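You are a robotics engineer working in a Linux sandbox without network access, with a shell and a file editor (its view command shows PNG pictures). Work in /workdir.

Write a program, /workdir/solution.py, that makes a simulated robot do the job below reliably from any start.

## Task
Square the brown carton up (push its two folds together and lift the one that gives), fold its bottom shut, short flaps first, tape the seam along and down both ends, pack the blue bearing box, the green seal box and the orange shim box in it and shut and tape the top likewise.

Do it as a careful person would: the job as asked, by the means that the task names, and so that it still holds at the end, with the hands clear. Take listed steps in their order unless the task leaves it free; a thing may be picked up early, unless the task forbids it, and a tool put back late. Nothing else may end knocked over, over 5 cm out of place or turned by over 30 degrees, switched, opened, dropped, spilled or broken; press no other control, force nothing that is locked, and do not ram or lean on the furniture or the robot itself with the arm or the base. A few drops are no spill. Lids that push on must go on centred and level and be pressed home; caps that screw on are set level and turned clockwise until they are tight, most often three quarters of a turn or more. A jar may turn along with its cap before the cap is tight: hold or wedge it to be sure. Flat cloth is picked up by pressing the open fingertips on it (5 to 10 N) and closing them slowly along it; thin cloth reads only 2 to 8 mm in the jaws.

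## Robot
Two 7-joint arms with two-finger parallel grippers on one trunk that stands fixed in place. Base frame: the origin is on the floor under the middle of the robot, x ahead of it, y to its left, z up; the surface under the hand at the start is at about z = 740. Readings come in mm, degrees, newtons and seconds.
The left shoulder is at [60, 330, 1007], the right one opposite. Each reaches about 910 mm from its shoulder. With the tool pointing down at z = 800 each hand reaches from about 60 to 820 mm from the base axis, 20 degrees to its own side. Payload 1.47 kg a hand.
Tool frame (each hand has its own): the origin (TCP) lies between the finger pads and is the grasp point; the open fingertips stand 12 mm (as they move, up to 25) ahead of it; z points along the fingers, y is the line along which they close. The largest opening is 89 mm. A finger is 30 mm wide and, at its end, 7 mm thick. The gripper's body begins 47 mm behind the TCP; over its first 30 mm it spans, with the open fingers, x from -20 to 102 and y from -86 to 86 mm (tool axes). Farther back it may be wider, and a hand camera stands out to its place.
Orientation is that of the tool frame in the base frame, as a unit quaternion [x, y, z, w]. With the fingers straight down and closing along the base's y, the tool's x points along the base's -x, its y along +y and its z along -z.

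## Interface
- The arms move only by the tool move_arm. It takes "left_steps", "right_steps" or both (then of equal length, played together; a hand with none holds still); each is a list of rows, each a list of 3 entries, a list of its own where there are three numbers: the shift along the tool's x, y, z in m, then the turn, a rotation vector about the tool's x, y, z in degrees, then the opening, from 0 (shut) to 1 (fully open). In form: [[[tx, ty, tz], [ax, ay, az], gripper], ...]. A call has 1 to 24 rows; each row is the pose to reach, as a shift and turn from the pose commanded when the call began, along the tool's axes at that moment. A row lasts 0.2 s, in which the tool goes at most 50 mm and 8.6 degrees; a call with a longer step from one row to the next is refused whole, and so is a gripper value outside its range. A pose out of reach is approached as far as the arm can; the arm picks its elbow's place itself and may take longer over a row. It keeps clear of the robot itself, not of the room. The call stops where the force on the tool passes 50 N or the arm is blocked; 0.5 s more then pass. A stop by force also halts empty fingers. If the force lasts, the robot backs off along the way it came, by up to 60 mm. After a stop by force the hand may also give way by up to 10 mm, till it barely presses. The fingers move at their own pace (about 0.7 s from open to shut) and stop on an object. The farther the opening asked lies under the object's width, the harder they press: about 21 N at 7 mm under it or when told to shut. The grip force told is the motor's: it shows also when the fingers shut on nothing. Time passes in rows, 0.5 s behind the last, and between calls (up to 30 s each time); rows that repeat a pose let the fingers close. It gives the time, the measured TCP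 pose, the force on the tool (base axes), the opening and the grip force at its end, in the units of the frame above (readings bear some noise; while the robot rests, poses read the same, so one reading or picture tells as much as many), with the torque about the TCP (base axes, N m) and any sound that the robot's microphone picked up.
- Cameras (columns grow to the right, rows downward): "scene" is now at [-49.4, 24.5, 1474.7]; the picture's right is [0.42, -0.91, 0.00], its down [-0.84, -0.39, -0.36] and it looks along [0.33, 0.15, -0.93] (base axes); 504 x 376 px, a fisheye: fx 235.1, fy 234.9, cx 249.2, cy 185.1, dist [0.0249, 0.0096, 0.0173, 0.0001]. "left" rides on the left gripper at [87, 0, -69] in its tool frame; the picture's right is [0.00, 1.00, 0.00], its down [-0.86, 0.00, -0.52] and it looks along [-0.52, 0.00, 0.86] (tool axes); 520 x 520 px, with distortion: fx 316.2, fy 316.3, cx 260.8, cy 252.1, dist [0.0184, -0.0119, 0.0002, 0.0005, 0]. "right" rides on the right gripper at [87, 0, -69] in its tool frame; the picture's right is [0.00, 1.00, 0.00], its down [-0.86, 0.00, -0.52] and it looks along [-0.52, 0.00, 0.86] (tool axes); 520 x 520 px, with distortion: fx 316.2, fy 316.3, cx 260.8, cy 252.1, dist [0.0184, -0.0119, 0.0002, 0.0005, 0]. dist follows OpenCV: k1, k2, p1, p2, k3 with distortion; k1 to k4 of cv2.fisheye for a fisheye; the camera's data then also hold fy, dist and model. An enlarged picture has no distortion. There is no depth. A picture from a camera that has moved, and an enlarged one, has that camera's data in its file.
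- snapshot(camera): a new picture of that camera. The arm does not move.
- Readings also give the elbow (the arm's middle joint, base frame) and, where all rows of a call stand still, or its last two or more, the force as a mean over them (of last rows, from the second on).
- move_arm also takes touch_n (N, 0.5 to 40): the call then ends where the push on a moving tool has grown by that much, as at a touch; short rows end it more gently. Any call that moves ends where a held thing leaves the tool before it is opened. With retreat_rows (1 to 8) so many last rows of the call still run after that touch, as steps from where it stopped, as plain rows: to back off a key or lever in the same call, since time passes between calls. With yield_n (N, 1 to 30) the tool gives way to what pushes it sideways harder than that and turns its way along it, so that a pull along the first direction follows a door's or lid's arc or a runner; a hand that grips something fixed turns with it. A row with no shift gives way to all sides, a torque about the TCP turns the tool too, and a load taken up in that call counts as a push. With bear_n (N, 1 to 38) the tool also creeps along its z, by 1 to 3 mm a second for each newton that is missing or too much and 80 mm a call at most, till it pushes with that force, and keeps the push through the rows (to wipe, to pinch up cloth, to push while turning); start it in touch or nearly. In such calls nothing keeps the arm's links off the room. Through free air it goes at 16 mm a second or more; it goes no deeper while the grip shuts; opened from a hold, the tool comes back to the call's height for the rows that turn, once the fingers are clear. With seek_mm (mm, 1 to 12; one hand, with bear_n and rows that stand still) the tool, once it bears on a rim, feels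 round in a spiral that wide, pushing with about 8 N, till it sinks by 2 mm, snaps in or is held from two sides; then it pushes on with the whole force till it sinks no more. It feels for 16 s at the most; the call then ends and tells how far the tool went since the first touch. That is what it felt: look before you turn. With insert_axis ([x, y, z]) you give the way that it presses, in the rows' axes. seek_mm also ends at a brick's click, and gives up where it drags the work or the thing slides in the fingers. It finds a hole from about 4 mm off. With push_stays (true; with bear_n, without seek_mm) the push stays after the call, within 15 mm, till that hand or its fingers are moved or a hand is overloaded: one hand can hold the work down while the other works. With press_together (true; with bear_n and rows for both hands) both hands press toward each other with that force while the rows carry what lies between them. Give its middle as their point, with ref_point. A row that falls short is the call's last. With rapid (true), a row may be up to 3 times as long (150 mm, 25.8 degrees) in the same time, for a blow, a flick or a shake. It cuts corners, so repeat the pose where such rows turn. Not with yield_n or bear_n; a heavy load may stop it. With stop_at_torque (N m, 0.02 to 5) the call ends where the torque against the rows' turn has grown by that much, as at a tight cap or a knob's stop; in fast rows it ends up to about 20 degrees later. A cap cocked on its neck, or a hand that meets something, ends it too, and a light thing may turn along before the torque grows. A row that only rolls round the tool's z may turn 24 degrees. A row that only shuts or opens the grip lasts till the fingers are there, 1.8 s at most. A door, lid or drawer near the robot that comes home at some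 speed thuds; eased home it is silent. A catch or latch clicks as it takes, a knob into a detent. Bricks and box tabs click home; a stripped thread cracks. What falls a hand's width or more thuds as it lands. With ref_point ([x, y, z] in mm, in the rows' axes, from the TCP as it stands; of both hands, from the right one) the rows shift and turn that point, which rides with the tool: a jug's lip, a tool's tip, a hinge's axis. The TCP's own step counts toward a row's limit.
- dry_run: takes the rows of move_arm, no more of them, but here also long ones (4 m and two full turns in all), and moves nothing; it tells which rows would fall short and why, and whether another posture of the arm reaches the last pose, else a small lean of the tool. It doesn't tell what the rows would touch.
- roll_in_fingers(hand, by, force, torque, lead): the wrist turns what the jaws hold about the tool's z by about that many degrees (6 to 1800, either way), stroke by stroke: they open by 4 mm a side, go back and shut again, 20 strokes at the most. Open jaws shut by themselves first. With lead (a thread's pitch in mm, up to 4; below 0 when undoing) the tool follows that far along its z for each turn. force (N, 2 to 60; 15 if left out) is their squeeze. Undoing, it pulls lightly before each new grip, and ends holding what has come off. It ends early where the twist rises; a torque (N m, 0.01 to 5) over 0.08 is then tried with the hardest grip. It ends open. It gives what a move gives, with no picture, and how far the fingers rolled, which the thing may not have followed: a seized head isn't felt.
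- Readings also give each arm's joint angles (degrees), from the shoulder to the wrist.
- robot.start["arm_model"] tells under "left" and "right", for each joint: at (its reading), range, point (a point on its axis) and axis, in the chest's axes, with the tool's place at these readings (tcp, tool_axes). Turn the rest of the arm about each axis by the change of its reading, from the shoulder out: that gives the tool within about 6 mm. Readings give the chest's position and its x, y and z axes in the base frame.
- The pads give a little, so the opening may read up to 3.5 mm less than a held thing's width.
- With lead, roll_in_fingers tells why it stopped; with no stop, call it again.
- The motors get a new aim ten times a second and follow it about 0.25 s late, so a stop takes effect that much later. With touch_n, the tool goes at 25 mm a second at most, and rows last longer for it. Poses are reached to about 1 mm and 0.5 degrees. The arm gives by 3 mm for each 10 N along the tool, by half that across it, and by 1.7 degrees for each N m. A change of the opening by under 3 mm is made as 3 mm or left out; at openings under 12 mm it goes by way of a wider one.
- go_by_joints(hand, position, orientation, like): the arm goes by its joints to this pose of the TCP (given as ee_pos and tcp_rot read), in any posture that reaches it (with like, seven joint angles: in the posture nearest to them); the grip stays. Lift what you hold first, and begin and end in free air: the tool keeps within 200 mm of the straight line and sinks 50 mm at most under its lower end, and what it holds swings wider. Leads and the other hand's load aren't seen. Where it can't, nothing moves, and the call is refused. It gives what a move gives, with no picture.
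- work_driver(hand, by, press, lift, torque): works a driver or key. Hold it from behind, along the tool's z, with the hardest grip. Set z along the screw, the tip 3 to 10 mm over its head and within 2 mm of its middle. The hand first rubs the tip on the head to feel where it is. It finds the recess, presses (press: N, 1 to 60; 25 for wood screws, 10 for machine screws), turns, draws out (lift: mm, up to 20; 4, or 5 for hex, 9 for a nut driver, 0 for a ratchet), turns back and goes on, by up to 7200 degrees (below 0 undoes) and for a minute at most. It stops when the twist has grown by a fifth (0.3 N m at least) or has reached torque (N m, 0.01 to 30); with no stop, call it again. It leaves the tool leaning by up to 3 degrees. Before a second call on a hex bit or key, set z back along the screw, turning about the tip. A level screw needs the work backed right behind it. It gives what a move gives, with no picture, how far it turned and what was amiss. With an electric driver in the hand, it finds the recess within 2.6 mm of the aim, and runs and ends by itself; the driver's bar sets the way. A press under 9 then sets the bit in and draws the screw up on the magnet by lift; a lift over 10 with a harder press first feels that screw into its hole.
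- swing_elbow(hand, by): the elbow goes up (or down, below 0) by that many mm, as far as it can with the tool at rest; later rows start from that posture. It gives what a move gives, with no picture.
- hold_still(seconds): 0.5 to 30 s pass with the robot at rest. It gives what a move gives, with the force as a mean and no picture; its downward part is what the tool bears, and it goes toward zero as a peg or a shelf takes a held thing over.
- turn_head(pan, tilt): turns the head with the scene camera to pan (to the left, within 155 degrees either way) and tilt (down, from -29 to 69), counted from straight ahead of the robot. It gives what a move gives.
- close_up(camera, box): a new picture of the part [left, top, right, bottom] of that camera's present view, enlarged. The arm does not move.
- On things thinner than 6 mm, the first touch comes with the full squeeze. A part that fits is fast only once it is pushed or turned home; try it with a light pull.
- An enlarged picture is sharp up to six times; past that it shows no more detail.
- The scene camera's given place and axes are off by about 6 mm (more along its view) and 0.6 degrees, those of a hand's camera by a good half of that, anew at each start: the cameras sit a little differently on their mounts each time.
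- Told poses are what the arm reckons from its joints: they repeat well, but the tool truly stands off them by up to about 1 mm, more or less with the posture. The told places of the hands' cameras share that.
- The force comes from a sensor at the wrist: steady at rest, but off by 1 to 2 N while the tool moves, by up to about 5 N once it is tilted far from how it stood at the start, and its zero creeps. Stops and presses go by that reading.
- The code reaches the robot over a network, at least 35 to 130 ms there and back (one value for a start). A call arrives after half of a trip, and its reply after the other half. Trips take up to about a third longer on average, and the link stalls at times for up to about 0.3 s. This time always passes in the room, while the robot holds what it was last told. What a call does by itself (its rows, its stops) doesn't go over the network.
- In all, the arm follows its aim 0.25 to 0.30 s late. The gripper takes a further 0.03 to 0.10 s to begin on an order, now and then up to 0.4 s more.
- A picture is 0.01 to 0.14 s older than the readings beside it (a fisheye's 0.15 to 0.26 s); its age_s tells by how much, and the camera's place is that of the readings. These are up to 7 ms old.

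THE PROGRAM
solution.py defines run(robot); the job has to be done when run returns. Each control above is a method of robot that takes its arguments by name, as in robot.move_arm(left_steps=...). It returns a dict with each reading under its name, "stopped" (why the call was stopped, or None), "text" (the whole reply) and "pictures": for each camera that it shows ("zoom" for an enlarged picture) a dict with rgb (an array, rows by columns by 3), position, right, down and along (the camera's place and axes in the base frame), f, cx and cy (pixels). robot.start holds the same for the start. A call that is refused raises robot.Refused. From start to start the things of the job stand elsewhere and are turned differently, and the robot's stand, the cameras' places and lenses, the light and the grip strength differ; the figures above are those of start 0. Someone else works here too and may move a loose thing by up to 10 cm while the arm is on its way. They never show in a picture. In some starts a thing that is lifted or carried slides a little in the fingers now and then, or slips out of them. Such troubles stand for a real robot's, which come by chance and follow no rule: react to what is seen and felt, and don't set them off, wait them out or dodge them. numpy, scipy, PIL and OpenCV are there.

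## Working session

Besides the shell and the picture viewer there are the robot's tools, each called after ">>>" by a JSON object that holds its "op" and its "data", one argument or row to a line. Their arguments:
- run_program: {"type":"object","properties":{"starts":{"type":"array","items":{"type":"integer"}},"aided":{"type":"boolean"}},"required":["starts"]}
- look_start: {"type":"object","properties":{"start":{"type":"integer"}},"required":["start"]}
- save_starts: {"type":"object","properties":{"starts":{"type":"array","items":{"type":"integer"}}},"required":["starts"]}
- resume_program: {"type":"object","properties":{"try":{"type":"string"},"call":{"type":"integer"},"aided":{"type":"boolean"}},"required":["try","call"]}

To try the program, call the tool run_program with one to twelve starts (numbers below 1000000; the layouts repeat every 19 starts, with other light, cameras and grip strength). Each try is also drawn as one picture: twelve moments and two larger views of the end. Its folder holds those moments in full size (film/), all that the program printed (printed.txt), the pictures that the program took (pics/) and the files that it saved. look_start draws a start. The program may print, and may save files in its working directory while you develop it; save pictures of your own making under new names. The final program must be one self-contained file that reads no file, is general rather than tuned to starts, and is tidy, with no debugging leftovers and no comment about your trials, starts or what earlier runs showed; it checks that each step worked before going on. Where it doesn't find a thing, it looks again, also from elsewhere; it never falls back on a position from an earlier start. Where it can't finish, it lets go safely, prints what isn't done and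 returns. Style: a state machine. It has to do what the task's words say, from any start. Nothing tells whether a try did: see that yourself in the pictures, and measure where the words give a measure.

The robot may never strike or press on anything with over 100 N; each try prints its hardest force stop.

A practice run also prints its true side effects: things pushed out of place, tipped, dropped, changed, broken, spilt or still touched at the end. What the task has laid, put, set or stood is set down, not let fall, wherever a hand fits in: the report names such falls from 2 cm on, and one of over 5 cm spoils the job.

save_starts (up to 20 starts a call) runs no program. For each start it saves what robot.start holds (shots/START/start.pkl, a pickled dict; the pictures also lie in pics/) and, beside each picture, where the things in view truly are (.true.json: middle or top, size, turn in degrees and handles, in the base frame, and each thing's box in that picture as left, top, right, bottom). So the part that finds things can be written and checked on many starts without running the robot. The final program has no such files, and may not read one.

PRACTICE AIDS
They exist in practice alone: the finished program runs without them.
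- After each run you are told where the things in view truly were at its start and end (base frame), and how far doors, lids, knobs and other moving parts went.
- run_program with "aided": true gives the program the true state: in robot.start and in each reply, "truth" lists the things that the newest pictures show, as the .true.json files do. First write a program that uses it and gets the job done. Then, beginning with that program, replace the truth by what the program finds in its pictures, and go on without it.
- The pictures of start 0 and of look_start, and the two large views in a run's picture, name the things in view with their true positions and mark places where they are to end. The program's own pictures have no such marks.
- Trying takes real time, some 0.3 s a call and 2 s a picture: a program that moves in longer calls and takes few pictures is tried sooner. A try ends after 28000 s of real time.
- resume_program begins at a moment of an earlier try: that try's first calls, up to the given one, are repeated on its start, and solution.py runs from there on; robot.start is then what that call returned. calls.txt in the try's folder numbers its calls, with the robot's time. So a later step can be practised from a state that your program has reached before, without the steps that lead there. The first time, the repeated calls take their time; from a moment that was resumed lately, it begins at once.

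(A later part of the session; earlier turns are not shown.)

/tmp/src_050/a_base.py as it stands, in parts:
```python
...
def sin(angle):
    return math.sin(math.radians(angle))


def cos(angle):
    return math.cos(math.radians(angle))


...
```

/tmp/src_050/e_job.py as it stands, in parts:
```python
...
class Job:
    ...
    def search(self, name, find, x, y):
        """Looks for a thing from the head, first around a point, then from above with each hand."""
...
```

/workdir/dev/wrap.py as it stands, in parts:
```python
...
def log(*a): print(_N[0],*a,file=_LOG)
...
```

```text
truly, at the start (base frame, mm): brown carton middle [505.0, -75.0, 742.0], turned -80.0 degrees; blue bearing box middle [554.0, 125.0, 758.0], turned 9.0 degrees; brown carton inside top [463.0, -83.0, 818.0], turned -80.0 degrees; green seal box middle [646.0, 228.0, 750.0], turned 81.0 degrees; orange shim box middle [693.0, 128.0, 752.0], turned 15.0 degrees; brown carton back bottom flap middle [447.0, -239.0, 751.0], turned to 0.0 degrees (shut 90.0, open 0.0); brown carton back wall middle [532.0, -223.0, 751.0], turned to 178.0 degrees (shut 90.0, open 0.0); brown carton front bottom flap middle [420.0, -91.0, 742.0], turned to 0.0 degrees (shut 90.0, open 0.0); brown carton left bottom flap middle [417.0, -56.0, 748.0], turned to 0.0 degrees (shut 90.0, open 0.0); brown carton left wall middle [498.0, -41.0, 748.0], turned to 2.0 degrees (shut 90.0, open 0.0); brown carton left top flap middle [579.0, -26.0, 748.0], turned to 0.0 degrees (shut 90.0, open 0.0); brown carton back top flap middle [617.0, -207.0, 751.0], turned to 0.0 degrees (shut 90.0, open 0.0); brown carton front top flap middle [589.0, -60.0, 742.0], turned to 0.0 degrees (shut 90.0, open 0.0)
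truly, at the end (base frame, mm): brown carton middle [407.0, -112.0, 864.0], turned -30.0 degrees; blue bearing box middle [551.0, 225.0, 758.0], turned -2.0 degrees; brown carton inside top [446.0, -46.0, 906.0], turned -30.0 degrees; green seal box middle [646.0, 228.0, 750.0], turned 81.0 degrees; orange shim box middle [693.0, 128.0, 752.0], turned 15.0 degrees; brown carton back bottom flap middle [465.0, -12.0, 912.0], turned to 90.4 degrees (shut 90.0, open 0.0); brown carton left bottom flap middle [382.0, -8.0, 907.0], turned to 91.4 degrees (shut 90.0, open 0.0); brown carton back wall middle [484.0, 21.0, 864.0], turned to 90.0 degrees (shut 90.0, open 0.0); brown carton left wall middle [349.0, 11.0, 864.0], turned to 90.0 degrees (shut 90.0, open 0.0); brown carton front bottom flap middle [426.0, -79.0, 912.0], turned to 90.3 degrees (shut 90.0, open 0.0); brown carton right bottom flap middle [509.0, -83.0, 907.0], turned to 91.5 degrees (shut 90.0, open 0.0); brown carton back top flap middle [484.0, 20.0, 778.0], turned to 0.8 degrees (shut 90.0, open 0.0); brown carton left top flap middle [349.0, 11.0, 782.0], turned to 0.0 degrees (shut 90.0, open 0.0); brown carton right wall middle [542.0, -102.0, 864.0], turned to 90.0 degrees (shut 90.0, open 0.0)
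truly, parts that move: brown carton back bottom flap turns from 90 (shut) to 0 (open) degrees: 0 at the start, 0 to 90.5 on the way, 90.4 at the end; brown carton back wall turns from 90 (shut) to 0 (open) degrees: 178 at the start, 45.6 to 178 on the way, 90 at the end; brown carton front bottom flap turns from 90 (shut) to 0 (open) degrees: 0 at the start, 0 to 90.4 on the way, 90.3 at the end; brown carton left bottom flap turns from 90 (shut) to 0 (open) degrees: 0 at the start, 0 to 150.6 on the way, 91.4 at the end; brown carton left wall turns from 90 (shut) to 0 (open) degrees: 2 at the start, 2 to 134.4 on the way, 90 at the end; brown carton left top flap turns from 90 (shut) to 0 (open) degrees: 0 at the start, 0 to 0 on the way, 0 at the end; brown carton back top flap turns from 90 (shut) to 0 (open) degrees: 0 at the start, 0 to 1.2 on the way, 0.8 at the end; brown carton front top flap turns from 90 (shut) to 0 (open) degrees: 0 at the start, 0 to 0.6 on the way, 0.3 at the end
clear: what the left hand held has slipped out
tape: the roller does not reach the carton
letting go: stopped in row 4 (left hand): the arm was blocked (arm near the other arm); the commanded pose is now the measured one
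letting go: stopped in row 4 (left hand): the arm was blocked (arm near the other arm); the commanded pose is now the measured one
letting go: stopped in row 3 (left hand): the arm was blocked (arm near the other arm); the commanded pose is now the measured one
park_gun: go_by_joints was refused: it found no way there; nothing moved
letting go: stopped in row 3 (left hand): the arm was blocked (arm near the other arm); the commanded pose is now the measured one
letting go: stopped in row 3 (left hand): the arm was blocked (arm near the other arm); the commanded pose is now the measured one
letting go: stopped in row 3 (left hand): the arm was blocked (arm near the other arm); the commanded pose is now the measured one
park_gun: go_by_joints was refused: it found no way there; nothing moved
letting go: stopped in row 3 (left hand): the arm was blocked (arm near the other arm); the commanded pose is now the measured one
letting go: stopped in row 4 (left hand): the arm was blocked (arm near the other arm); the commanded pose is now the measured one
letting go: stopped in row 3 (left hand): the arm was blocked (arm near the other arm); the commanded pose is now the measured one
park_gun: go_by_joints was refused: it found no way there; nothing moved
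letting go: a pose was out of reach
letting go: a pose was out of reach
letting go: a pose was out of reach
park_gun: the tape gun is nowhere to be seen
letting go: what the right hand held has slipped out
park_gun: the tape gun is nowhere to be seen
park_gun: the tape gun is nowhere to be seen
Not done: the job stopped at 'park_gun' on the carton's bottom; packed: nothing.
return_gun: the tape gun is nowhere to be seen
return_gun: the tape gun is nowhere to be seen
return_gun: the tape gun is nowhere to be seen
return_gun: the tape gun is nowhere to be seen
return_gun: the tape gun is nowhere to be seen
return_gun: the tape gun is nowhere to be seen
return_gun: the tape gun is nowhere to be seen
Not done: the tape gun is not back in its place.

start 9: the program ran to its end; ended at 796 s after 372 calls; force stops 0; side effects: none; picture: runs/050_start9/film.png
truly, at the start (base frame, mm): brown carton middle [456.0, -63.0, 742.0], turned -10.0 degrees; blue bearing box middle [387.0, 248.0, 758.0], turned -105.0 degrees; brown carton inside top [449.0, -104.0, 818.0], turned -10.0 degrees; green seal box middle [553.0, 281.0, 750.0], turned 39.0 degrees; orange shim box middle [668.0, 219.0, 752.0], turned 30.0 degrees; brown carton left bottom flap middle [407.0, -138.0, 748.0], turned to 0.0 degrees (shut 90.0, open 0.0); brown carton front bottom flap middle [441.0, -148.0, 742.0], turned to 0.0 degrees (shut 90.0, open 0.0); brown carton left wall middle [421.0, -57.0, 748.0], turned to 2.0 degrees (shut 90.0, open 0.0); brown carton back bottom flap middle [589.0, -173.0, 751.0], turned to 0.0 degrees (shut 90.0, open 0.0); brown carton back wall middle [604.0, -88.0, 751.0], turned to 178.0 degrees (shut 90.0, open 0.0); brown carton left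 top flap middle [435.0, 24.0, 748.0], turned to 0.0 degrees (shut 90.0, open 0.0); brown carton front top flap middle [470.0, 22.0, 742.0], turned to 0.0 degrees (shut 90.0, open 0.0); brown carton back top flap middle [618.0, -3.0, 751.0], turned to 0.0 degrees (shut 90.0, open 0.0); red tape gun middle [571.0, -485.0, 769.0], turned -1.0 degrees
truly, at the end (base frame, mm): brown carton middle [565.0, 8.0, 790.0], turned -60.0 degrees; blue bearing box middle [524.0, -24.0, 763.0], turned -110.0 degrees; brown carton inside top [499.0, -31.0, 748.0], turned -60.0 degrees; green seal box middle [449.0, 7.0, 757.0], turned -16.0 degrees; orange shim box middle [506.0, -96.0, 759.0], turned 76.0 degrees; brown carton left top flap middle [462.0, 32.0, 833.0], turned to 91.4 degrees (shut 90.0, open 0.0); brown carton left wall middle [442.0, 65.0, 790.0], turned to 89.7 degrees (shut 90.0, open 0.0); brown carton front top flap middle [532.0, -12.0, 838.0], turned to 90.3 degrees (shut 90.0, open 0.0); brown carton back top flap middle [466.0, -51.0, 838.0], turned to 90.2 degrees (shut 90.0, open 0.0); red tape gun middle [571.0, -483.0, 769.0], turned -1.0 degrees; brown carton left bottom flap middle [462.0, 32.0, 745.0], turned to 89.7 degrees (shut 90.0, open 0.0)
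truly, parts that move: brown carton left bottom flap turns from 90 (shut) to 0 (open) degrees: 0 at the start, 0 to 150.3 on the way, 89.7 at the end; brown carton front bottom flap turns from 90 (shut) to 0 (open) degrees: 0 at the start, 0 to 90.4 on the way, 90 at the end; brown carton left wall turns from 90 (shut) to 0 (open) degrees: 2 at the start, 2 to 134.8 on the way, 89.7 at the end; brown carton back bottom flap turns from 90 (shut) to 0 (open) degrees: 0 at the start, 0 to 90.4 on the way, 90 at the end; brown carton back wall turns from 90 (shut) to 0 (open) degrees: 178 at the start, 45.2 to 178 on the way, 90.3 at the end; brown carton left top flap turns from 90 (shut) to 0 (open) degrees: 0 at the start, 0 to 150.6 on the way, 91.4 at the end; brown carton front top flap turns from 90 (shut) to 0 (open) degrees: 0 at the start, 0 to 90.3 on the way, 90.3 at the end; brown carton back top flap turns from 90 (shut) to 0 (open) degrees: 0 at the start, -0.3 to 90.3 on the way, 90.2 at the end
Done: the carton is packed and taped.
```

```bash
cd /workdir && for s in 14 15 18 8 7 13; do echo "== $s"; grep -E "TROUBLE|jaws" runs/050_start$s/log.txt | head -14; done; n=$(grep -n "TROUBLE" runs/050_start18/log.txt | head -1 | cut -d: -f1); sed -n "$((n-48)),$((n+3))p" runs/050_start18/log.txt | cut -c1-200
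```

```text
== 14
121   jaws [-28.3  -8.1   6.7]
127   jaws [-28.1  -7.5   7. ]
154 TROUBLE the roller does not reach the carton
193   jaws [-28.2  -7.    6.7]
199   jaws [-28.4  -6.2   7.2]
378   jaws [-28.7  -8.3   6.5]
386   jaws [-30.   -7.    7.1]
== 15
123   jaws [-25.5  -7.    6.2]
129   jaws [-29.1  -5.7   7.4]
161 TROUBLE the roller does not reach the carton
187   jaws [-25.1  -6.9   6.7]
190 TROUBLE what the right hand held has slipped out
220   jaws [-25.3  -7.2   6.5]
228   jaws [-4.1 -9.4 14.1]
242 TROUBLE the roller does not reach the carton
283   jaws [-24.5  -6.5   6.5]
289   jaws [-27.3  -5.2   7.6]
417 TROUBLE what the left hand held has slipped out
487   jaws [-27.1  -7.5   6.2]
493   jaws [-29.8  -5.8   7.3]
== 18
119   jaws [-25.6  -8.    6.3]
125   jaws [-24.6  -7.1   6.7]
154 TROUBLE the roller does not reach the carton
180   jaws [-26.   -7.5   6.4]
186   jaws [-26.   -7.1   6.5]
213 TROUBLE the roller does not reach the carton
251   jaws [-25.4  -7.3   6.4]
257   jaws [-25.4  -6.8   6.6]
284 TROUBLE the roller does not reach the carton
310   jaws [-24.8  -6.7   6.5]
316   jaws [-22.8  -6.4   6.7]
344 TROUBLE the roller does not reach the carton
383   jaws [-25.7  -7.3   6.7]
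389   jaws [-24.   -6.6   6.9]
== 8
126   jaws [-28.8  -7.9   7.2]
132   jaws [-25.4  -8.5   7.4]
162 TROUBLE the roller does not reach the carton
189 TROUBLE the right arm has no posture for the way
189 TROUBLE the right arm has no posture for the way
189 TROUBLE the right arm has no posture for the way
189 TROUBLE the right arm has no posture for the way
189 TROUBLE the right arm has no posture for the way
189 TROUBLE the right arm has no posture for the way
== 7
30 TROUBLE what the left hand held has slipped out
118   jaws [-30.6  -6.2   7.2]
124   jaws [-29.3  -5.1   9.4]
154 TROUBLE the roller does not reach the carton
163 TROUBLE go_by_joints was refused: it found no way there; nothing moved
172 TROUBLE go_by_joints was refused: it found no way there; nothing moved
182 TROUBLE go_by_joints was refused: it found no way there; nothing moved
208 TROUBLE the tape gun is nowhere to be seen
229 TROUBLE the tape gun is nowhere to be seen
245 TROUBLE the tape gun is nowhere to be seen
261 TROUBLE the tape gun is nowhere to be seen
277 TROUBLE the tape gun is nowhere to be seen
293 TROUBLE the tape gun is nowhere to be seen
309 TROUBLE the tape gun is nowhere to be seen
== 13
146   jaws [-28.2  -5.8   6.9]
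152   jaws [-22.6  -5.3  12.2]
182 TROUBLE the roller does not reach the carton
191 TROUBLE go_by_joints was refused: it found no way there; nothing moved
200 TROUBLE go_by_joints was refused: it found no way there; nothing moved
209 TROUBLE go_by_joints was refused: it found no way there; nothing moved
218 TROUBLE go_by_joints was refused: it found no way there; nothing moved
227 TROUBLE go_by_joints was refused: it found no way there; nothing moved
236 TROUBLE go_by_joints was refused: it found no way there; nothing moved
251 TROUBLE go_by_joints was refused: it found no way there; nothing moved
260 TROUBLE go_by_joints was refused: it found no way there; nothing moved
269 TROUBLE go_by_joints was refused: it found no way there; nothing moved
278 TROUBLE go_by_joints was refused: it found no way there; nothing moved
287 TROUBLE go_by_joints was refused: it found no way there; nothing moved
110   see (495,-28,-60) -> turn_to_gun (493,-25,-59) 0.63 0.54 0.26 C(494,-28,864) -60/90 bB49 fB50 lB91 lW89 rB91
110 STATE hold_flaps bottom 238.9
111     mo l(460,28,1027) F(0,0,0) w67 q(4,-13,28,126,25,45,138)   
112     mo l(461,29,975) F(0,0,0) w67 q(4,-9,29,132,26,36,136)   
113     mo l(462,30,941) F(1,-1,9) w50 q(5,-6,30,136,28,28,134)   
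113 STATE lift_gun bottom 248.6
114     mo r(563,-567,979) F(0,0,0) w89 q(-16,16,-13,95,11,69,86)   
115   find red tape (592,-478,61) (0, 0, -42) (592,-481,769,60,0)
116     mo r(587,-522,818) F(0,0,0) w44 q(-13,28,-10,106,16,46,87)   
117     mo r(586,-523,772) F(0,0,0) w44 q(-14,32,-9,107,18,41,85)   
118     mo r(587,-523,772) F(-1,0,0) w22 q(-14,33,-9,107,18,41,85)   
119   jaws [-25.6  -8.    6.3]
120     mo r(584,-527,772) F(-1,0,0) w22 q(-14,32,-9,107,18,41,85)   
121     sw r(585,-527,772) F(1,0,0) w22 q(-14,32,-9,107,18,41,85)    right hand out of reach, approached as far as the arm can: row 1
122     mo r(589,-508,864) F(-2,3,-4) w22 q(-43,38,30,143,12,-66,71)   
123     mo r(656,-304,1105) F(-1,1,-4) w22 q(-42,22,25,116,-70,-55,72)   
124     go r(654,-304,1105) F(-1,1,-4) w22 q(-7,21,-16,115,-66,-67,78)   
125   jaws [-24.6  -7.1   6.7]
125 STATE tape bottom 269.2
126     mo r(632,-267,985) F(-1,1,-4) w22 q(-5,32,-11,127,-52,-76,60)   
127     mo r(625,-256,986) F(2,-4,-3) w22 q(-4,31,-10,130,-49,-76,58)   rip
128     mo r(624,-255,987) F(3,-5,-3) w22 q(-3,30,-10,131,-49,-76,57)   
129     mo r(623,-254,1008) F(2,-4,-4) w22 q(-4,27,-11,131,-50,-73,60)   rip
130     mo r(622,-254,1029) F(2,-5,-5) w22 q(-4,23,-11,131,-52,-71,62)   rip
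131     mo r(610,-230,1062) F(-1,0,-3) w22 q(-1,16,-11,134,-51,-66,56)   rip
132     mo r(592,-201,1089) F(-1,1,-4) w22 q(3,7,-10,140,-47,-59,43)   
133     mo r(592,-200,1087) F(-1,1,-4) w22 q(4,7,-9,140,-46,-59,42)   
134     mo r(592,-200,1086) F(-1,0,-3) w22 q(4,7,-9,140,-46,-60,42)   
135     mo r(591,-199,1086) F(0,0,0) w22 q(4,7,-9,140,-46,-60,42)   
136     mo r(572,-165,1099) F(-1,1,-2) w22 q(8,0,-6,146,-37,-55,28)   
137     mo r(572,-166,1099) F(-1,0,2) w22 q(8,0,-6,146,-37,-55,28)   
138     mo r(531,-97,1107) F(0,0,4) w22 q(16,-6,5,153,-12,-51,4)   rip, rip
139     mo r(504,-52,1108) F(-1,0,4) w22 q(20,-7,15,153,7,-50,-11)   rip, rip
140     mo l(460,31,950) F(0,0,0) w49 q(5,-7,30,135,27,31,135)   
141     mo l(500,217,1031) F(0,0,0) w45 q(-1,6,5,99,20,90,52)   
142     mo r(504,-49,1108) F(-1,0,4) w22 q(20,-7,15,153,8,-50,-11)   
143     mo r(478,-7,1108) F(-1,0,4) w22 q(25,-5,24,150,25,-51,-26)   rip
144     mo r(450,40,1106) F(0,1,4) w22 q(30,1,31,144,41,-56,-43)   rip
145     mo r(416,98,1094) F(-1,0,4) w22 q(39,12,35,134,53,-66,-66)   rip, rip
146     mo r(388,144,1078) F(-1,1,3) w22 q(50,22,31,124,57,-72,-81)   rip
147     mo r(366,182,1052) F(-2,1,-4) w22 q(58,32,29,115,58,-78,-94)   
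148     mo r(367,182,1049) F(-1,1,-4) w22 q(58,32,29,115,58,-79,-94)   
149     mo r(366,182,1047) F(-2,2,-3) w22 q(58,33,29,115,58,-79,-93)   
150     mo r(367,182,1045) F(-1,2,-4) w22 q(58,33,28,115,58,-79,-93)   
151     mo r(367,182,1042) F(-1,2,-4) w22 q(58,33,28,115,58,-79,-92)   
152     mo r(367,182,1039) F(-1,2,-4) w22 q(58,34,28,115,57,-80,-92)   
153     mo r(367,182,1037) F(-1,2,-4) w22 q(58,34,28,115,57,-80,-92)   
154     mo r(367,182,1035) F(-1,2,-4) w22 q(58,34,28,115,57,-80,-92)   
154 TROUBLE the roller does not reach the carton
155     mo r(367,182,1058) F(-1,2,-4) w22 q(58,31,29,114,59,-78,-94)   
156     mo l(500,217,1031) F(0,0,0) w45 q(-1,6,5,99,20,90,52)   
157     mo r(651,-300,1080) F(-1,1,-4) w22 q(-5,23,-17,118,-62,-68,73)   snap
```

```bash
cd /workdir && show(){ n=$(grep -n "STATE tape" runs/$1/log.txt | sed -n "${2:-1}p" | cut -d: -f1); echo "== $1"; sed -n "$((n+12)),$((n+${3:-36}))p" runs/$1/log.txt | cut -c1-130; }; show 048_start1 1 32; show 048_start1 2 32; show 050_start12 1 32; show 050_start14 1 30
```

```text
== 048_start1
127     mo r(506,-55,1111) F(1,-1,3) w22 q(-20,-12,51,153,0,-49,0)   rip, rip
128     mo l(462,27,948) F(0,0,0) w48 q(5,-6,29,134,26,31,134)   
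129     mo l(506,211,1030) F(0,0,0) w44 q(-1,8,6,97,20,90,52)   
130     mo r(506,-54,1111) F(0,-1,6) w22 q(-20,-12,51,153,1,-49,0)   
131     sw r(506,-54,1111) F(0,-1,6) w22 q(-20,-12,51,153,1,-49,0)    right hand out of reach, approached as far as the arm can: r
132     mo r(480,-9,1110) F(0,-1,4) w22 q(-25,-14,68,152,17,-48,-11)   rip
133     sw r(480,-9,1110) F(0,-1,5) w22 q(-10,-8,56,151,22,-49,-20)    right hand out of reach, approached as far as the arm can: 
134     mo r(454,38,1108) F(1,-2,4) w22 q(-7,2,69,143,43,-57,-46)   rip
135     sw r(454,38,1108) F(0,-2,4) w22 q(-7,2,69,143,43,-57,-46)    right hand out of reach, approached as far as the arm can: ro
136     mo r(420,96,1096) F(1,-1,4) w22 q(15,21,62,131,52,-74,-74)   rip
137     sw r(420,97,1097) F(0,0,4) w22 q(20,18,56,132,52,-71,-72)   rip right hand out of reach, approached as far as the arm can:
138     mo r(392,143,1080) F(1,-1,3) w22 q(34,29,50,121,54,-80,-88)   rip
139     mo r(371,180,1055) F(0,1,3) w22 q(46,38,44,112,54,-85,-101)   
140     mo l(517,69,956) F(0,0,0) w44 q(10,18,12,98,22,75,63)   
141     mo l(518,69,940) F(-2,2,13) w45 q(10,19,11,98,21,73,63)   
142     mo r(362,196,1040) F(-1,1,-2) w22 q(51,40,39,109,54,-86,-102)   
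143     mo r(364,194,1025) F(-1,3,-3) w22 q(54,40,35,110,54,-85,-98)   rip
144     mo r(364,192,1025) F(-2,4,-3) w22 q(53,40,35,111,54,-84,-98)   
145     mo r(365,191,1025) F(-2,4,-4) w22 q(53,40,35,111,54,-84,-97)   
146     mo r(365,190,1007) F(-2,4,-3) w22 q(54,42,34,112,53,-86,-95)   rip
147     mo r(366,189,1007) F(-3,5,-3) w22 q(53,42,34,112,52,-86,-95)   
== 048_start1
308     mo r(532,-102,1035) F(1,-1,4) w22 q(-9,10,32,154,-7,-66,-7)   rip, rip
309     mo r(505,-55,1036) F(1,-1,3) w22 q(0,10,37,154,9,-66,-18)   rip, rip
310     mo l(464,28,875) F(0,0,0) w48 q(35,4,1,138,32,19,127)   
311     mo l(507,212,958) F(0,0,0) w44 q(21,11,-18,106,24,81,46)   
312     mo r(505,-53,1036) F(1,-1,5) w22 q(1,10,37,154,10,-66,-18)   
313     sw r(505,-53,1036) F(1,-1,5) w22 q(1,10,37,154,10,-66,-18)    right hand out of reach, approached as far as the arm can: r
314     mo r(480,-10,1036) F(1,-1,4) w22 q(10,13,40,151,23,-69,-29)   rip
315     sw r(480,-10,1036) F(1,-1,4) w22 q(10,13,40,151,23,-69,-29)    right hand out of reach, approached as far as the arm can: 
316     mo r(452,38,1033) F(1,-1,4) w22 q(20,18,42,145,36,-72,-43)   rip
317     sw r(452,38,1033) F(1,0,3) w22 q(35,15,26,146,35,-70,-38)    right hand out of reach, approached as far as the arm can: ro
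318     mo r(418,97,1022) F(0,-1,3) w22 q(46,24,27,135,46,-75,-57)   rip, rip
319     sw r(419,97,1022) F(2,0,3) w22 q(72,21,-2,137,48,-69,-48)    right hand out of reach, approached as far as the arm can: ro
320     mo r(392,143,1006) F(0,0,2) w22 q(78,30,-1,126,56,-70,-63)   rip
321     mo r(369,182,979) F(0,2,-2) w22 q(82,39,-1,117,61,-72,-75)   
322     mo r(369,182,978) F(-1,3,1) w22 q(82,39,-2,117,61,-72,-75)   
323     mo l(518,68,882) F(0,0,0) w44 q(31,23,-13,102,31,68,54)   
324     mo l(518,68,866) F(-3,2,12) w46 q(31,25,-12,103,32,67,53)   
325     mo r(362,197,960) F(0,0,-4) w22 q(84,44,-2,112,63,-73,-79)   
326     mo r(363,194,946) F(0,2,-4) w22 q(83,45,-2,112,62,-74,-77)   
327     mo r(363,193,946) F(-1,3,-4) w22 q(83,45,-2,112,61,-74,-76)   rip
328     mo r(364,191,946) F(-2,4,-4) w22 q(83,45,-2,113,61,-74,-76)   
== 050_start12
137     mo r(533,-100,1109) F(1,-1,4) w22 q(16,-7,5,153,-12,-50,4)   rip, rip
138     mo r(506,-54,1110) F(1,-1,6) w22 q(20,-7,15,153,7,-50,-11)   rip, rip
139     mo l(463,29,948) F(0,0,0) w47 q(4,-6,30,134,27,31,134)  stopped in row 4 (left hand): the held thing left the tool; the co
140     mo l(463,28,949) F(0,1,0) w47 q(4,-6,30,134,27,31,134)   
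141     mo l(505,213,1030) F(0,0,0) w44 q(-2,8,7,98,20,90,52)   
142     mo r(505,-52,1110) F(1,0,-1) w22 q(20,-7,15,153,8,-50,-11)   
143     mo r(505,-52,1110) F(1,0,3) w22 q(20,-7,15,153,8,-50,-11)   
144     mo r(480,-10,1109) F(1,-1,5) w22 q(24,-5,24,150,26,-51,-27)   rip
145     mo r(452,38,1107) F(1,-1,4) w22 q(30,1,31,144,41,-56,-44)   rip
146     mo r(419,96,1095) F(1,-1,4) w22 q(39,13,35,133,53,-66,-67)   rip
147     mo r(391,142,1078) F(1,-1,3) w22 q(48,23,34,123,57,-74,-83)   rip, rip
148     mo r(370,179,1052) F(0,0,3) w22 q(56,33,31,115,57,-80,-96)   
149     mo l(516,70,955) F(0,1,0) w44 q(8,18,13,98,21,74,64)   
150     mo l(517,70,941) F(-2,2,12) w45 q(9,19,13,99,21,72,63)   
151     mo r(360,196,1036) F(-1,2,-3) w22 q(58,37,30,110,57,-82,-97)   
152     mo r(362,193,1022) F(-2,3,-3) w22 q(58,39,29,112,56,-82,-95)   
153     mo r(362,192,1022) F(-2,3,-4) w22 q(58,38,29,112,56,-82,-95)   rip
154     mo r(363,190,1021) F(-2,4,-4) w22 q(58,38,29,113,56,-82,-94)   rip
155     mo r(364,189,1021) F(-3,5,-3) w22 q(58,38,29,113,55,-82,-94)   
156     mo r(364,188,1004) F(-3,6,-3) w22 q(58,40,29,113,54,-83,-91)   
157     mo r(365,187,986) F(-3,6,-3) w22 q(58,42,28,114,53,-84,-89)   rip
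== 050_start14
139     mo r(504,-54,1110) F(1,-1,3) w22 q(22,-8,14,153,8,-49,-12)   rip, rip
140     mo l(462,28,949) F(1,0,-1) w48 q(4,-6,31,134,28,31,133)   
141     mo l(506,213,1031) F(-1,0,-1) w44 q(-3,8,7,98,20,90,52)   
142     mo r(504,-52,1110) F(0,-2,5) w22 q(22,-8,14,153,8,-49,-12)   
143     mo r(478,-9,1110) F(1,-2,5) w22 q(26,-5,23,150,26,-51,-27)   rip
144     mo r(451,38,1107) F(1,-2,5) w22 q(31,1,30,144,42,-56,-44)   rip
145     mo r(416,97,1096) F(0,-1,4) w22 q(40,12,34,133,54,-65,-67)   rip, rip
146     mo r(391,144,1079) F(0,-1,2) w22 q(50,23,31,123,58,-73,-82)   rip
147     mo r(370,181,1055) F(0,0,-4) w22 q(58,32,28,114,59,-78,-94)   
148     mo r(370,181,1050) F(0,0,-4) w22 q(58,33,28,114,58,-79,-94)   
149     mo r(370,180,1047) F(0,0,-4) w22 q(58,33,28,114,58,-79,-94)   
150     mo r(369,180,1046) F(0,0,-3) w22 q(58,33,28,114,58,-79,-94)   
151     mo r(370,180,1043) F(0,0,-3) w22 q(58,33,28,114,58,-79,-93)   
152     mo r(369,181,1040) F(0,0,-3) w22 q(58,34,28,114,58,-80,-93)   
153     mo r(370,181,1038) F(0,0,-3) w22 q(58,34,28,114,58,-80,-93)   
154     mo r(369,181,1036) F(1,0,-3) w22 q(58,34,28,114,58,-80,-92)   
154 TROUBLE the roller does not reach the carton
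155     mo r(370,181,1059) F(1,0,-4) w22 q(58,31,28,114,59,-78,-95)   
156     mo l(506,213,1031) F(0,0,-1) w44 q(-3,8,7,98,20,90,52)   
```

```bash
cd /workdir && grep -c "roller does not" runs/04[58]*/log.txt; ls dev; sed -n 143,150p runs/050_start18/calls.txt | cut -c1-200; cat dev/pic.py
```

```text
runs/045_start0/log.txt:0
runs/045_start3/log.txt:0
runs/048_start1/log.txt:0
runs/048_start10/log.txt:0
runs/048_start11/log.txt:0
runs/048_start2/log.txt:0
runs/048_start4/log.txt:0
runs/048_start5/log.txt:0
runs/048_start6/log.txt:0
runs/048_start7/log.txt:0
runs/048_start8/log.txt:0
runs/048_start9/log.txt:0
build.py
cam.py
e1.py
e2.py
e3.py
ed.py
fake.py
film.py
fl.py
gun.py
gun2.py
kin.py
last.sh
lay.py
lg.py
lib0.py
lib1.py
mk.sh
model.py
off.py
p0.py
p1.py
p2.py
pic.py
sq.py
st.py
sv.py
t.py
t10.py
t11.py
t12.py
t13.py
t2.py
t3.py
t4.py
t5.py
t6.py
t7.py
t8.py
t9.py
tile.py
tp.py
wrap.py
x_slip.py
z_survey.py
143 309.8 s move_arm
144 312.3 s move_arm
145 315.2 s move_arm
146 317.9 s move_arm
147 321.8 s move_arm
148 323.1 s move_arm
149 324.4 s move_arm
150 325.7 s move_arm
import sys,json,glob,pickle; sys.path.insert(0,'/workdir/dev')
from PIL import Image
_s=''.join(open(f).read() for f in sorted(glob.glob('/workdir/src/[a-e]_*.py'))); open('/tmp/all.py','w').write(_s); exec(compile(_s,'/tmp/all.py','exec'))
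def path(run,name): return glob.glob(f'/workdir/runs/{run}/pics/{name}*.png' if run[-1]=='/' else f'/workdir/runs/{run}*/pics/{name}*.png')[0]
def load(run,name=None,slack=0):
    f=path(run,name) if name else run; d=json.load(open(f[:-3]+'json')); d['rgb']=np.array(Image.open(f).convert('RGB')); return View(d,slack)
def draw(view,solids,pose,im=None,col=(0,255,0)):
    im=view.rgb.copy() if im is None else im
    pts,_=outline(view,solids,np.array(pose,float))
    if len(pts):
        for p in view.project(posed(pts,pose)): cv2.circle(im,tuple(int(round(x)) for x in p),1,col,-1)
    return im
def show(ims,cols=3,out='/tmp/t.png',k=1):
    ims=[np.dstack([(i*255).astype(np.uint8)]*3) if i.ndim==2 else i for i in ims]
    h=max(i.shape[0] for i in ims); w=max(i.shape[1] for i in ims); cols=min(cols,len(ims))
    W=np.zeros((h*((len(ims)+cols-1)//cols),w*cols,3),np.uint8)
    for n,i in enumerate(ims): W[h*(n//cols):h*(n//cols)+i.shape[0],w*(n%cols):w*(n%cols)+i.shape[1]]=i
    Image.fromarray(cv2.resize(W,None,fx=k,fy=k,interpolation=cv2.INTER_AREA)).save(out)
CAM=np.column_stack([[0,1,0],[-0.857,0,-0.515],[-0.515,0,0.857]])
def hand(run,name,slack=0):
    v=load(run,name,slack); d=f'/workdir/runs/{run}' if run[-1]=='/' else glob.glob(f'/workdir/runs/{run}*')[0]
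    f=max(glob.glob(d+'/state*.pkl'),key=lambda f:int(f.split('state')[-1][:-4])); m=pickle.load(open(f,'rb'))[2]
    R=v.axes@CAM.T; h=name.split('_')[1]
    if h in m: v.position=v.position+R@(m[h]-[87,0,-69])
    return v
```

View /workdir/runs/050_start18/film.png

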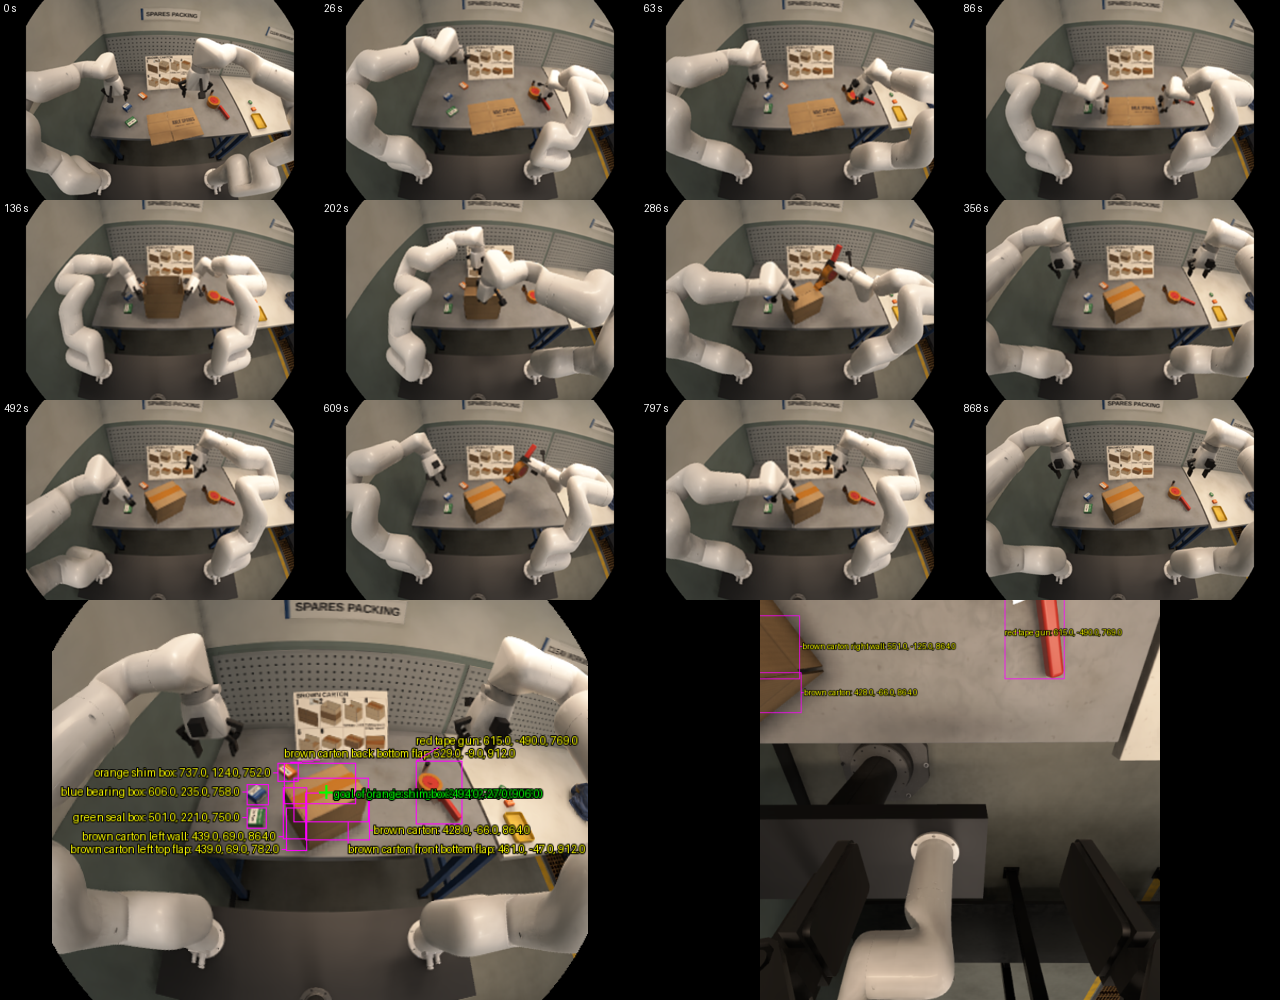

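```bash
cd /workdir && cat > solution.py <<'E'
import numpy as np
def run(robot):
    s=robot.start
    print(s['right_ee_pos'],s['right_tcp_rot'],s['right_wrist_force'],s['right_moment'])
    for r in (robot.close_up(camera='scene',box=[170,110,320,260]),robot.snapshot(camera='left'),robot.snapshot(camera='right')):
        for t in r.get('truth',[]):
            if t['name'] in('red tape gun','brown carton inside'): print(t)
E
sed -n 1,40p dev/gun2.py | cut -c1-160
```

```text
GX=-42; PSI=7; SPOT=np.array([540,-530,769.]); SYAW=60
def set_grip(psi):
    global GRIP_R,GRIP_P
    GRIP_R=frame([sind(psi),0,cosd(psi)],x=[-1,0,0]); GRIP_P=np.array([GX-141,19-52,-4.])
def flat(G,yaw,r=0):
    a=hdir(yaw); A=rot(a,-r)@np.column_stack([a,np.cross(a,UP),-UP])
    return (G+UP*(29*cosd(r)+82*sind(r)-29)+A[:,2]*GRIP_P[2],A@GRIP_R)
def tilt_path():
    z=hdir(SYAW-78)
    return [flat(SPOT,SYAW,r) for r in(0,10,20,30,40)]+[(np.array([620,-440,1020.]),rot(z,80)@frame(z,x=UP))]
def pick2(b,O,yaw):
    set_grip(PSI); a=hdir(yaw); G=O+a*GX+np.cross(a,UP)*19; p,R=flat(G,yaw); b.home=(G,yaw)
    q=natural('right',p+UP*200,R); q[2]=-20; q[0]+=14; q[6]=150
    q,e=b.K['right'].ik(p+UP*200,R,q)
    b.joints('right',p+UP*200,R,q); print(q,b.r['right_joint angles'])
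    b.move(right=[(p+UP*60,R,0.5)],hold=1)
    b.move(right=[(p,)],step=15,hold=1)
    b.move(right=[(p,None,0)],hold=3); b.holding=True
    b.snap('right'); print('grip',b.r['right_gripper_force'],b.r['clock']); gunstate(b,True)
    b.move(right=[flat(SPOT,SYAW)],step=20,astep=6); b.call('swing_elbow',hand='right',by=200); gunstate(b,True); print(b.r['right_joint angles'])
def ready(b,C,t):
    b.move(right=tilt_path()+[gun_pose(C-t*190+UP*60,t,-35)],step=48,astep=8)
    gunstate(b,True); print(b.r['right_joint angles']); b.call('swing_elbow',hand='right',by=200); print(b.r['right_joint angles']); b.snap('right')
def put_back(b,C,t):
    b.move(right=[gun_pose(C-t*190+UP*60,t,-35)]); b.call('swing_elbow',hand='right',by=200)
    b.move(right=tilt_path()[::-1],step=48,astep=8,hold=1); gunstate(b,True); print(b.r['right_joint angles'])
    b.move(right=[flat(*b.home)],step=20,astep=6,hold=1); print(b.r['right_joint angles']); b.holding=False
    b.move(right=[(None,None,0.5)],hold=3); b.move(right=[(b.P['right']+UP*150,)])
```

>>> {"op": "resume_program", "data": {
  "try": "050_start18",
  "call": 148,
  "aided": true
}}

```text
start 18: the program ran to its end; ended at 324 s after 3 calls; force stops 0; side effects: sp gun is still touched; picture: runs/051_start18/film.png
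truly, at the start (base frame, mm): brown carton middle [441.0, -46.0, 742.0], turned -80.0 degrees; blue bearing box middle [606.0, 235.0, 758.0], turned 142.0 degrees; brown carton inside top [399.0, -54.0, 818.0], turned -80.0 degrees; green seal box middle [475.0, 188.0, 750.0], turned -46.0 degrees; orange shim box middle [737.0, 124.0, 752.0], turned -136.0 degrees; brown carton back wall middle [468.0, -193.0, 751.0], turned to 178.0 degrees (shut 90.0, open 0.0); brown carton back bottom flap middle [383.0, -209.0, 751.0], turned to 0.0 degrees (shut 90.0, open 0.0); brown carton left top flap middle [515.0, 3.0, 748.0], turned to 0.0 degrees (shut 90.0, open 0.0); brown carton left wall middle [434.0, -11.0, 748.0], turned to 2.0 degrees (shut 90.0, open 0.0); brown carton back top flap middle [553.0, -178.0, 751.0], turned to 0.0 degrees (shut 90.0, open 0.0); brown carton front bottom flap middle [356.0, -61.0, 742.0], turned to 0.0 degrees (shut 90.0, open 0.0); brown carton front top flap middle [526.0, -30.0, 742.0], turned to 0.0 degrees (shut 90.0, open 0.0); brown carton left bottom flap middle [353.0, -26.0, 748.0], turned to 0.0 degrees (shut 90.0, open 0.0)
truly, at the end (base frame, mm): brown carton middle [430.0, -70.0, 864.0], turned -59.0 degrees; blue bearing box middle [606.0, 235.0, 758.0], turned 142.0 degrees; brown carton inside top [496.0, -30.0, 906.0], turned -59.0 degrees; green seal box middle [501.0, 221.0, 750.0], turned -179.0 degrees; orange shim box middle [737.0, 124.0, 752.0], turned -136.0 degrees; red tape gun middle [391.0, 148.0, 1042.0], turned -60.0 degrees; brown carton left bottom flap middle [458.0, 32.0, 907.0], turned to 91.5 degrees (shut 90.0, open 0.0); brown carton left wall middle [439.0, 65.0, 864.0], turned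 to 89.2 degrees (shut 90.0, open 0.0); brown carton back bottom flap middle [530.0, -12.0, 912.0], turned to 90.4 degrees (shut 90.0, open 0.0); brown carton back wall middle [563.0, 8.0, 864.0], turned to 90.8 degrees (shut 90.0, open 0.0); brown carton front bottom flap middle [463.0, -50.0, 912.0], turned to 90.4 degrees (shut 90.0, open 0.0); brown carton left top flap middle [439.0, 65.0, 782.0], turned to 0.0 degrees (shut 90.0, open 0.0); brown carton back top flap middle [563.0, 7.0, 778.0], turned to 0.5 degrees (shut 90.0, open 0.0); brown carton right bottom flap middle [535.0, -94.0, 908.0], turned to 91.0 degrees (shut 90.0, open 0.0); brown carton right wall middle [554.0, -127.0, 864.0], turned to 89.2 degrees (shut 90.0, open 0.0)
truly, parts that move: brown carton back wall turns from 90 (shut) to 0 (open) degrees: 178 at the start, 45.3 to 178 on the way, 90.8 at the end; brown carton back bottom flap turns from 90 (shut) to 0 (open) degrees: 0 at the start, 0 to 90.4 on the way, 90.4 at the end; brown carton left top flap turns from 90 (shut) to 0 (open) degrees: 0 at the start, 0 to 0 on the way, 0 at the end; brown carton left wall turns from 90 (shut) to 0 (open) degrees: 2 at the start, 2 to 134.8 on the way, 89.2 at the end; brown carton back top flap turns from 90 (shut) to 0 (open) degrees: 0 at the start, 0 to 0.5 on the way, 0.5 at the end; brown carton front bottom flap turns from 90 (shut) to 0 (open) degrees: 0 at the start, 0 to 90.4 on the way, 90.4 at the end; brown carton front top flap turns from 90 (shut) to 0 (open) degrees: 0 at the start, 0 to 0.7 on the way, 0.4 at the end; brown carton left bottom flap turns from 90 (shut) to 0 (open) degrees: 0 at the start, 0 to 150.9 on the way, 91.5 at the end
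[366.9, 181.6, 1049.5] [0.562, 0.469, 0.659, 0.177] [-1.3, 1.3, -3.8] [0.24, 0.3, -0.27]
{'name': 'brown carton inside', 'top': [496.0, -30.0, 906.0], 'size': [208.0, 138.0], 'yaw': -59.0}
{'name': 'red tape gun', 'centre': [391.0, 148.0, 1041.0], 'size': [307.0, 125.0, 58.0], 'yaw': -60.0, 'tilt': 89, 'foot_top_z': [902.0, 1181.0], 'handles': [[347.0, 222.0, 1081.0]]}
{'name': 'brown carton inside', 'top': [496.0, -30.0, 906.0], 'size': [208.0, 138.0], 'yaw': -59.0}
{'name': 'red tape gun', 'centre': [391.0, 148.0, 1042.0], 'size': [307.0, 125.0, 58.0], 'yaw': -60.0, 'tilt': 89, 'foot_top_z': [902.0, 1181.0], 'handles': [[347.0, 222.0, 1081.0]]}
{'name': 'brown carton inside', 'top': [496.0, -30.0, 906.0], 'size': [208.0, 138.0], 'yaw': -59.0}
{'name': 'red tape gun', 'centre': [391.0, 148.0, 1042.0], 'size': [307.0, 125.0, 58.0], 'yaw': -60.0, 'tilt': 89, 'foot_top_z': [902.0, 1181.0], 'handles': [[347.0, 222.0, 1081.0]]}
```

```bash
cd /workdir && cat > /tmp/r.py <<'E'
import re,glob,numpy as np,math
s=lambda a:math.sin(math.radians(a)); c=lambda a:math.cos(math.radians(a))
for f in sorted(glob.glob('runs/0[45][058]_*/log.txt')):
    L=open(f).read().split('\n')
    for i,l in enumerate(L):
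        if 'STATE tape' not in l: continue
        see=[x for x in L[:i] if ' see ' in x][-1]
        m=re.search(r'-> \w+ \((\S+)\).*C\((\S+)\) (\S+)/',see); E=np.array(eval(m[1]),float); C=np.array(eval(m[2]),float); yaw=float(m[3])
        w=-np.array([c(E[2]),s(E[2])]); top=914 if 'bottom' in l else 840
        J=[np.array(x.split('[')[1].strip('] ').split(),float) for x in L[:i] if 'jaws [' in x][-2:]
        R=[];k=0;segs=[[]]
        for x in L[i+1:]:
            if 'STATE' in x or 'TROUBLE' in x: break
            if ' mo l' in x:
                if segs[-1]: segs.append([])
            m=re.search(r'mo r\((\S+)\) F\((\S+)\)',x)
            if m: segs[-1].append((np.array(eval(m[1]),float),np.array(eval(m[2]),float),x))
        def rol(p,t): return ((p[:2]-C[:2])@w-(183*s(t)-33*c(t)), p[2]-top-(183*c(t)+33*s(t)))
        o='%s %s vis%+.0f slip%s '%(f[5:16].ljust(11),l.split()[3][:3],(E[:2]-C[:2])@w,(J[1]-J[0]).round(0))
        a=[q for q in segs[0][1:] if q[0][2]<top+100]
        o+=' wall %.0f'%rol(a[-1][0],-40)[0] if a else ''
        o+=' mid %.0f'%rol(segs[0][-1][0],9)[0]
        if len(segs)>1:
            o+=' end %.0f,%.0f F%s'%(*rol(segs[1][-1][0],55),segs[1][-1][1])
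        if len(segs)>2: o+=' n%d far %.0f'%(len(segs[2]),rol(segs[2][-2][0],58)[0])
        print(o,'FAIL' if 'TROUBLE' in x else '')
E
python3 /tmp/r.py
```

```text
Traceback (most recent call last):
  File "/tmp/r.py", line 8, in <module>
    m=re.search(r'-> \w+ \((\S+)\).*C\((\S+)\) (\S+)/',see); E=np.array(eval(m[1]),float); C=np.array(eval(m[2]),float); yaw=float(m[3])
                                                                             ~^^^
TypeError: 'NoneType' object is not subscriptable
```

```bash
cd /workdir && sed -i "s/runs\/0\[45\]\[058\]_/runs\/0[45][08]_/; s/^        m=re.search(r'-> \(.*\),see); E=/        m=re.search(r'-> \1,see)\n        if not m: continue\n        E=/" /tmp/r.py && python3 /tmp/r.py
```

```text
048_start1/ bot vis+0 slip[-2.  1.  0.]  wall -119 mid -24 end 112,9 F[0. 1. 3.] n8 far 115 
048_start1/ top vis+1 slip[-2.  1.  1.]  wall -118 mid -22 end 116,6 F[-1.  3.  1.] n10 far 114 
048_start10 bot vis+1 slip[-2.  1.  0.]  wall -119 mid -23 end 112,8 F[ 3. -4.  2.] n9 far 113 
048_start10 top vis+0 slip[-2.  1.  0.]  wall -121 mid -28 end 108,9 F[ 3. -5.  3.] n8 far 112 
048_start11 bot vis-3 slip[-2.  0.  0.]  wall -122 mid -27 end 108,10 F[0. 1. 2.] n7 far 114 
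048_start11 top vis-2 slip[-1.  0.  0.]  wall -122 mid -26 end 108,10 F[0. 0. 3.] n10 far 108 
048_start2/ bot vis-1 slip[-4.  1.  1.]  wall -119 mid -24 end 113,9 F[-2.  2.  2.] n11 far 109 
048_start2/ top vis-0 slip[-2.  0.  1.]  wall -118 mid -21 end 118,6 F[-3.  4.  3.] n11 far 114 
048_start4/ bot vis-1 slip[-2.  3.  2.]  wall -121 mid -23 end 115,10 F[-2. -2.  0.] n9 far 115 
048_start5/ bot vis+2 slip[-0.  0.  0.]  wall -119 mid -23 end 113,8 F[-1.  2.  3.] n9 far 112 
048_start5/ top vis+1 slip[-2.  1.  0.]  wall -120 mid -24 end 113,8 F[-2.  2.  3.] n8 far 115 
048_start6/ bot vis-2 slip[-3.  1.  2.]  wall -121 mid -24 end 116,10 F[-1.  2.  2.] n9 far 115 
048_start6/ top vis-2 slip[-4.  1.  2.]  wall -122 mid -22 end 118,7 F[-2.  2.  0.] n10 far 116 
048_start7/ bot vis-1 slip[ 1. -0. -0.]  wall -122 mid -26 end 108,11 F[0. 0. 1.] n6 far 118 
048_start7/ top vis-2 slip[-0.  0.  0.]  wall -122 mid -29 end 107,10 F[0. 0. 1.] n7 far 115 
048_start8/ bot vis+0 slip[ 2. -0. -0.]  wall -119 mid -25 end 110,8 F[-2.  1.  3.] n10 far 112 
048_start9/ bot vis-1 slip[2. 0. 0.]  wall -122 mid -26 end 109,10 F[0. 0. 1.] n10 far 109 
048_start9/ top vis-1 slip[-2.  1.  1.]  wall -119 mid -24 end 109,10 F[ 0. -1.  1.] n8 far 115 
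050_start12 bot vis+1 slip[-1.  0.  0.]  wall -119 mid -24 end 111,6 F[0. 0. 3.] n8 far 114 
050_start12 top vis+1 slip[-2.  1.  1.]  wall -121 mid -25 end 111,8 F[0. 1. 3.] n9 far 114 
050_start13 bot vis-0 slip[6. 0. 5.]  wall -121 mid -29 end 102,8 F[1. 0. 1.] n9 far 96 FAIL
050_start14 bot vis-1 slip[0. 1. 0.]  wall -118 mid -24 end 113,-10 F[ 1.  0. -3.] FAIL
050_start14 bot vis+1 slip[-0.  1.  0.]  wall -119 mid -24 end 111,9 F[1. 1. 1.] n9 far 112 
050_start14 top vis-1 slip[-1.  1.  1.]  wall -119 mid -24 end 111,9 F[0. 2. 3.] n6 far 119 
050_start15 bot vis+0 slip[-4.  1.  1.]  wall -119 mid -20 end 118,-11 F[ 0.  0. -4.] FAIL
050_start15 bot vis-1 slip[21. -2.  8.]  wall -114 mid -166 FAIL
050_start15 bot vis+0 slip[-3.  1.  1.]  wall -121 mid -24 end 111,7 F[-1.  3.  3.] n12 far 105 
050_start15 top vis+0 slip[-3.  2.  1.]  wall -121 mid -26 end 109,8 F[0. 1. 3.] n7 far 114 
050_start16 bot vis-1 slip[-1.  0.  1.]  wall -119 mid -25 end 110,10 F[ 1. -1.  4.] n8 far 113 
050_start16 top vis-0 slip[-2.  1.  1.]  wall -121 mid -26 end 110,11 F[ 1. -1.  3.] n6 far 117 
050_start17 bot vis-1 slip[-4.  1.  1.]  wall -122 mid -27 end 108,11 F[0. 0. 2.] n9 far 111 
050_start17 top vis-1 slip[-5.  2.  1.]  wall -121 mid -21 end 119,5 F[-2.  1.  2.] n11 far 115 
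050_start18 bot vis+3 slip[1. 1. 0.]  wall -117 mid -22 end 114,-11 F[-1.  2. -4.] FAIL
050_start18 bot vis+3 slip[0. 0. 0.]  wall -119 mid -23 end 112,-10 F[-1.  1. -4.] FAIL
050_start18 bot vis+3 slip[0. 0. 0.]  wall -119 mid -24 end 111,-12 F[-1.  2. -4.] FAIL
050_start18 bot vis+4 slip[2. 0. 0.]  wall -119 mid -22 end 114,-12 F[-1.  2. -4.] FAIL
050_start4/ bot vis-1 slip[-2.  0.  1.]  wall -120 mid -27 end 109,10 F[-1. -3.  0.] n8 far 113 
050_start4/ top vis-1 slip[-5.  2.  1.]  wall -121 mid -21 end 120,4 F[-4.  1.  0.] n12 far 114 
050_start7/ bot vis-1 slip[1. 1. 2.]  wall -122 mid -29 end 105,9 F[0. 0. 2.] n9 far 100 FAIL
050_start8/ bot vis+0 slip[ 3. -1.  0.]  wall -119 mid -25 end 110,8 F[-2.  1.  3.] n9 far 104 FAIL
050_start9/ bot vis-1 slip[-0.  6.  1.]  wall -120 mid -23 end 113,10 F[-1.  0.  1.] n9 far 114 
050_start9/ top vis+1 slip[-2.  1.  1.]  wall -119 mid -24 end 111,10 F[ 0. -1.  0.] n6 far 119 
```

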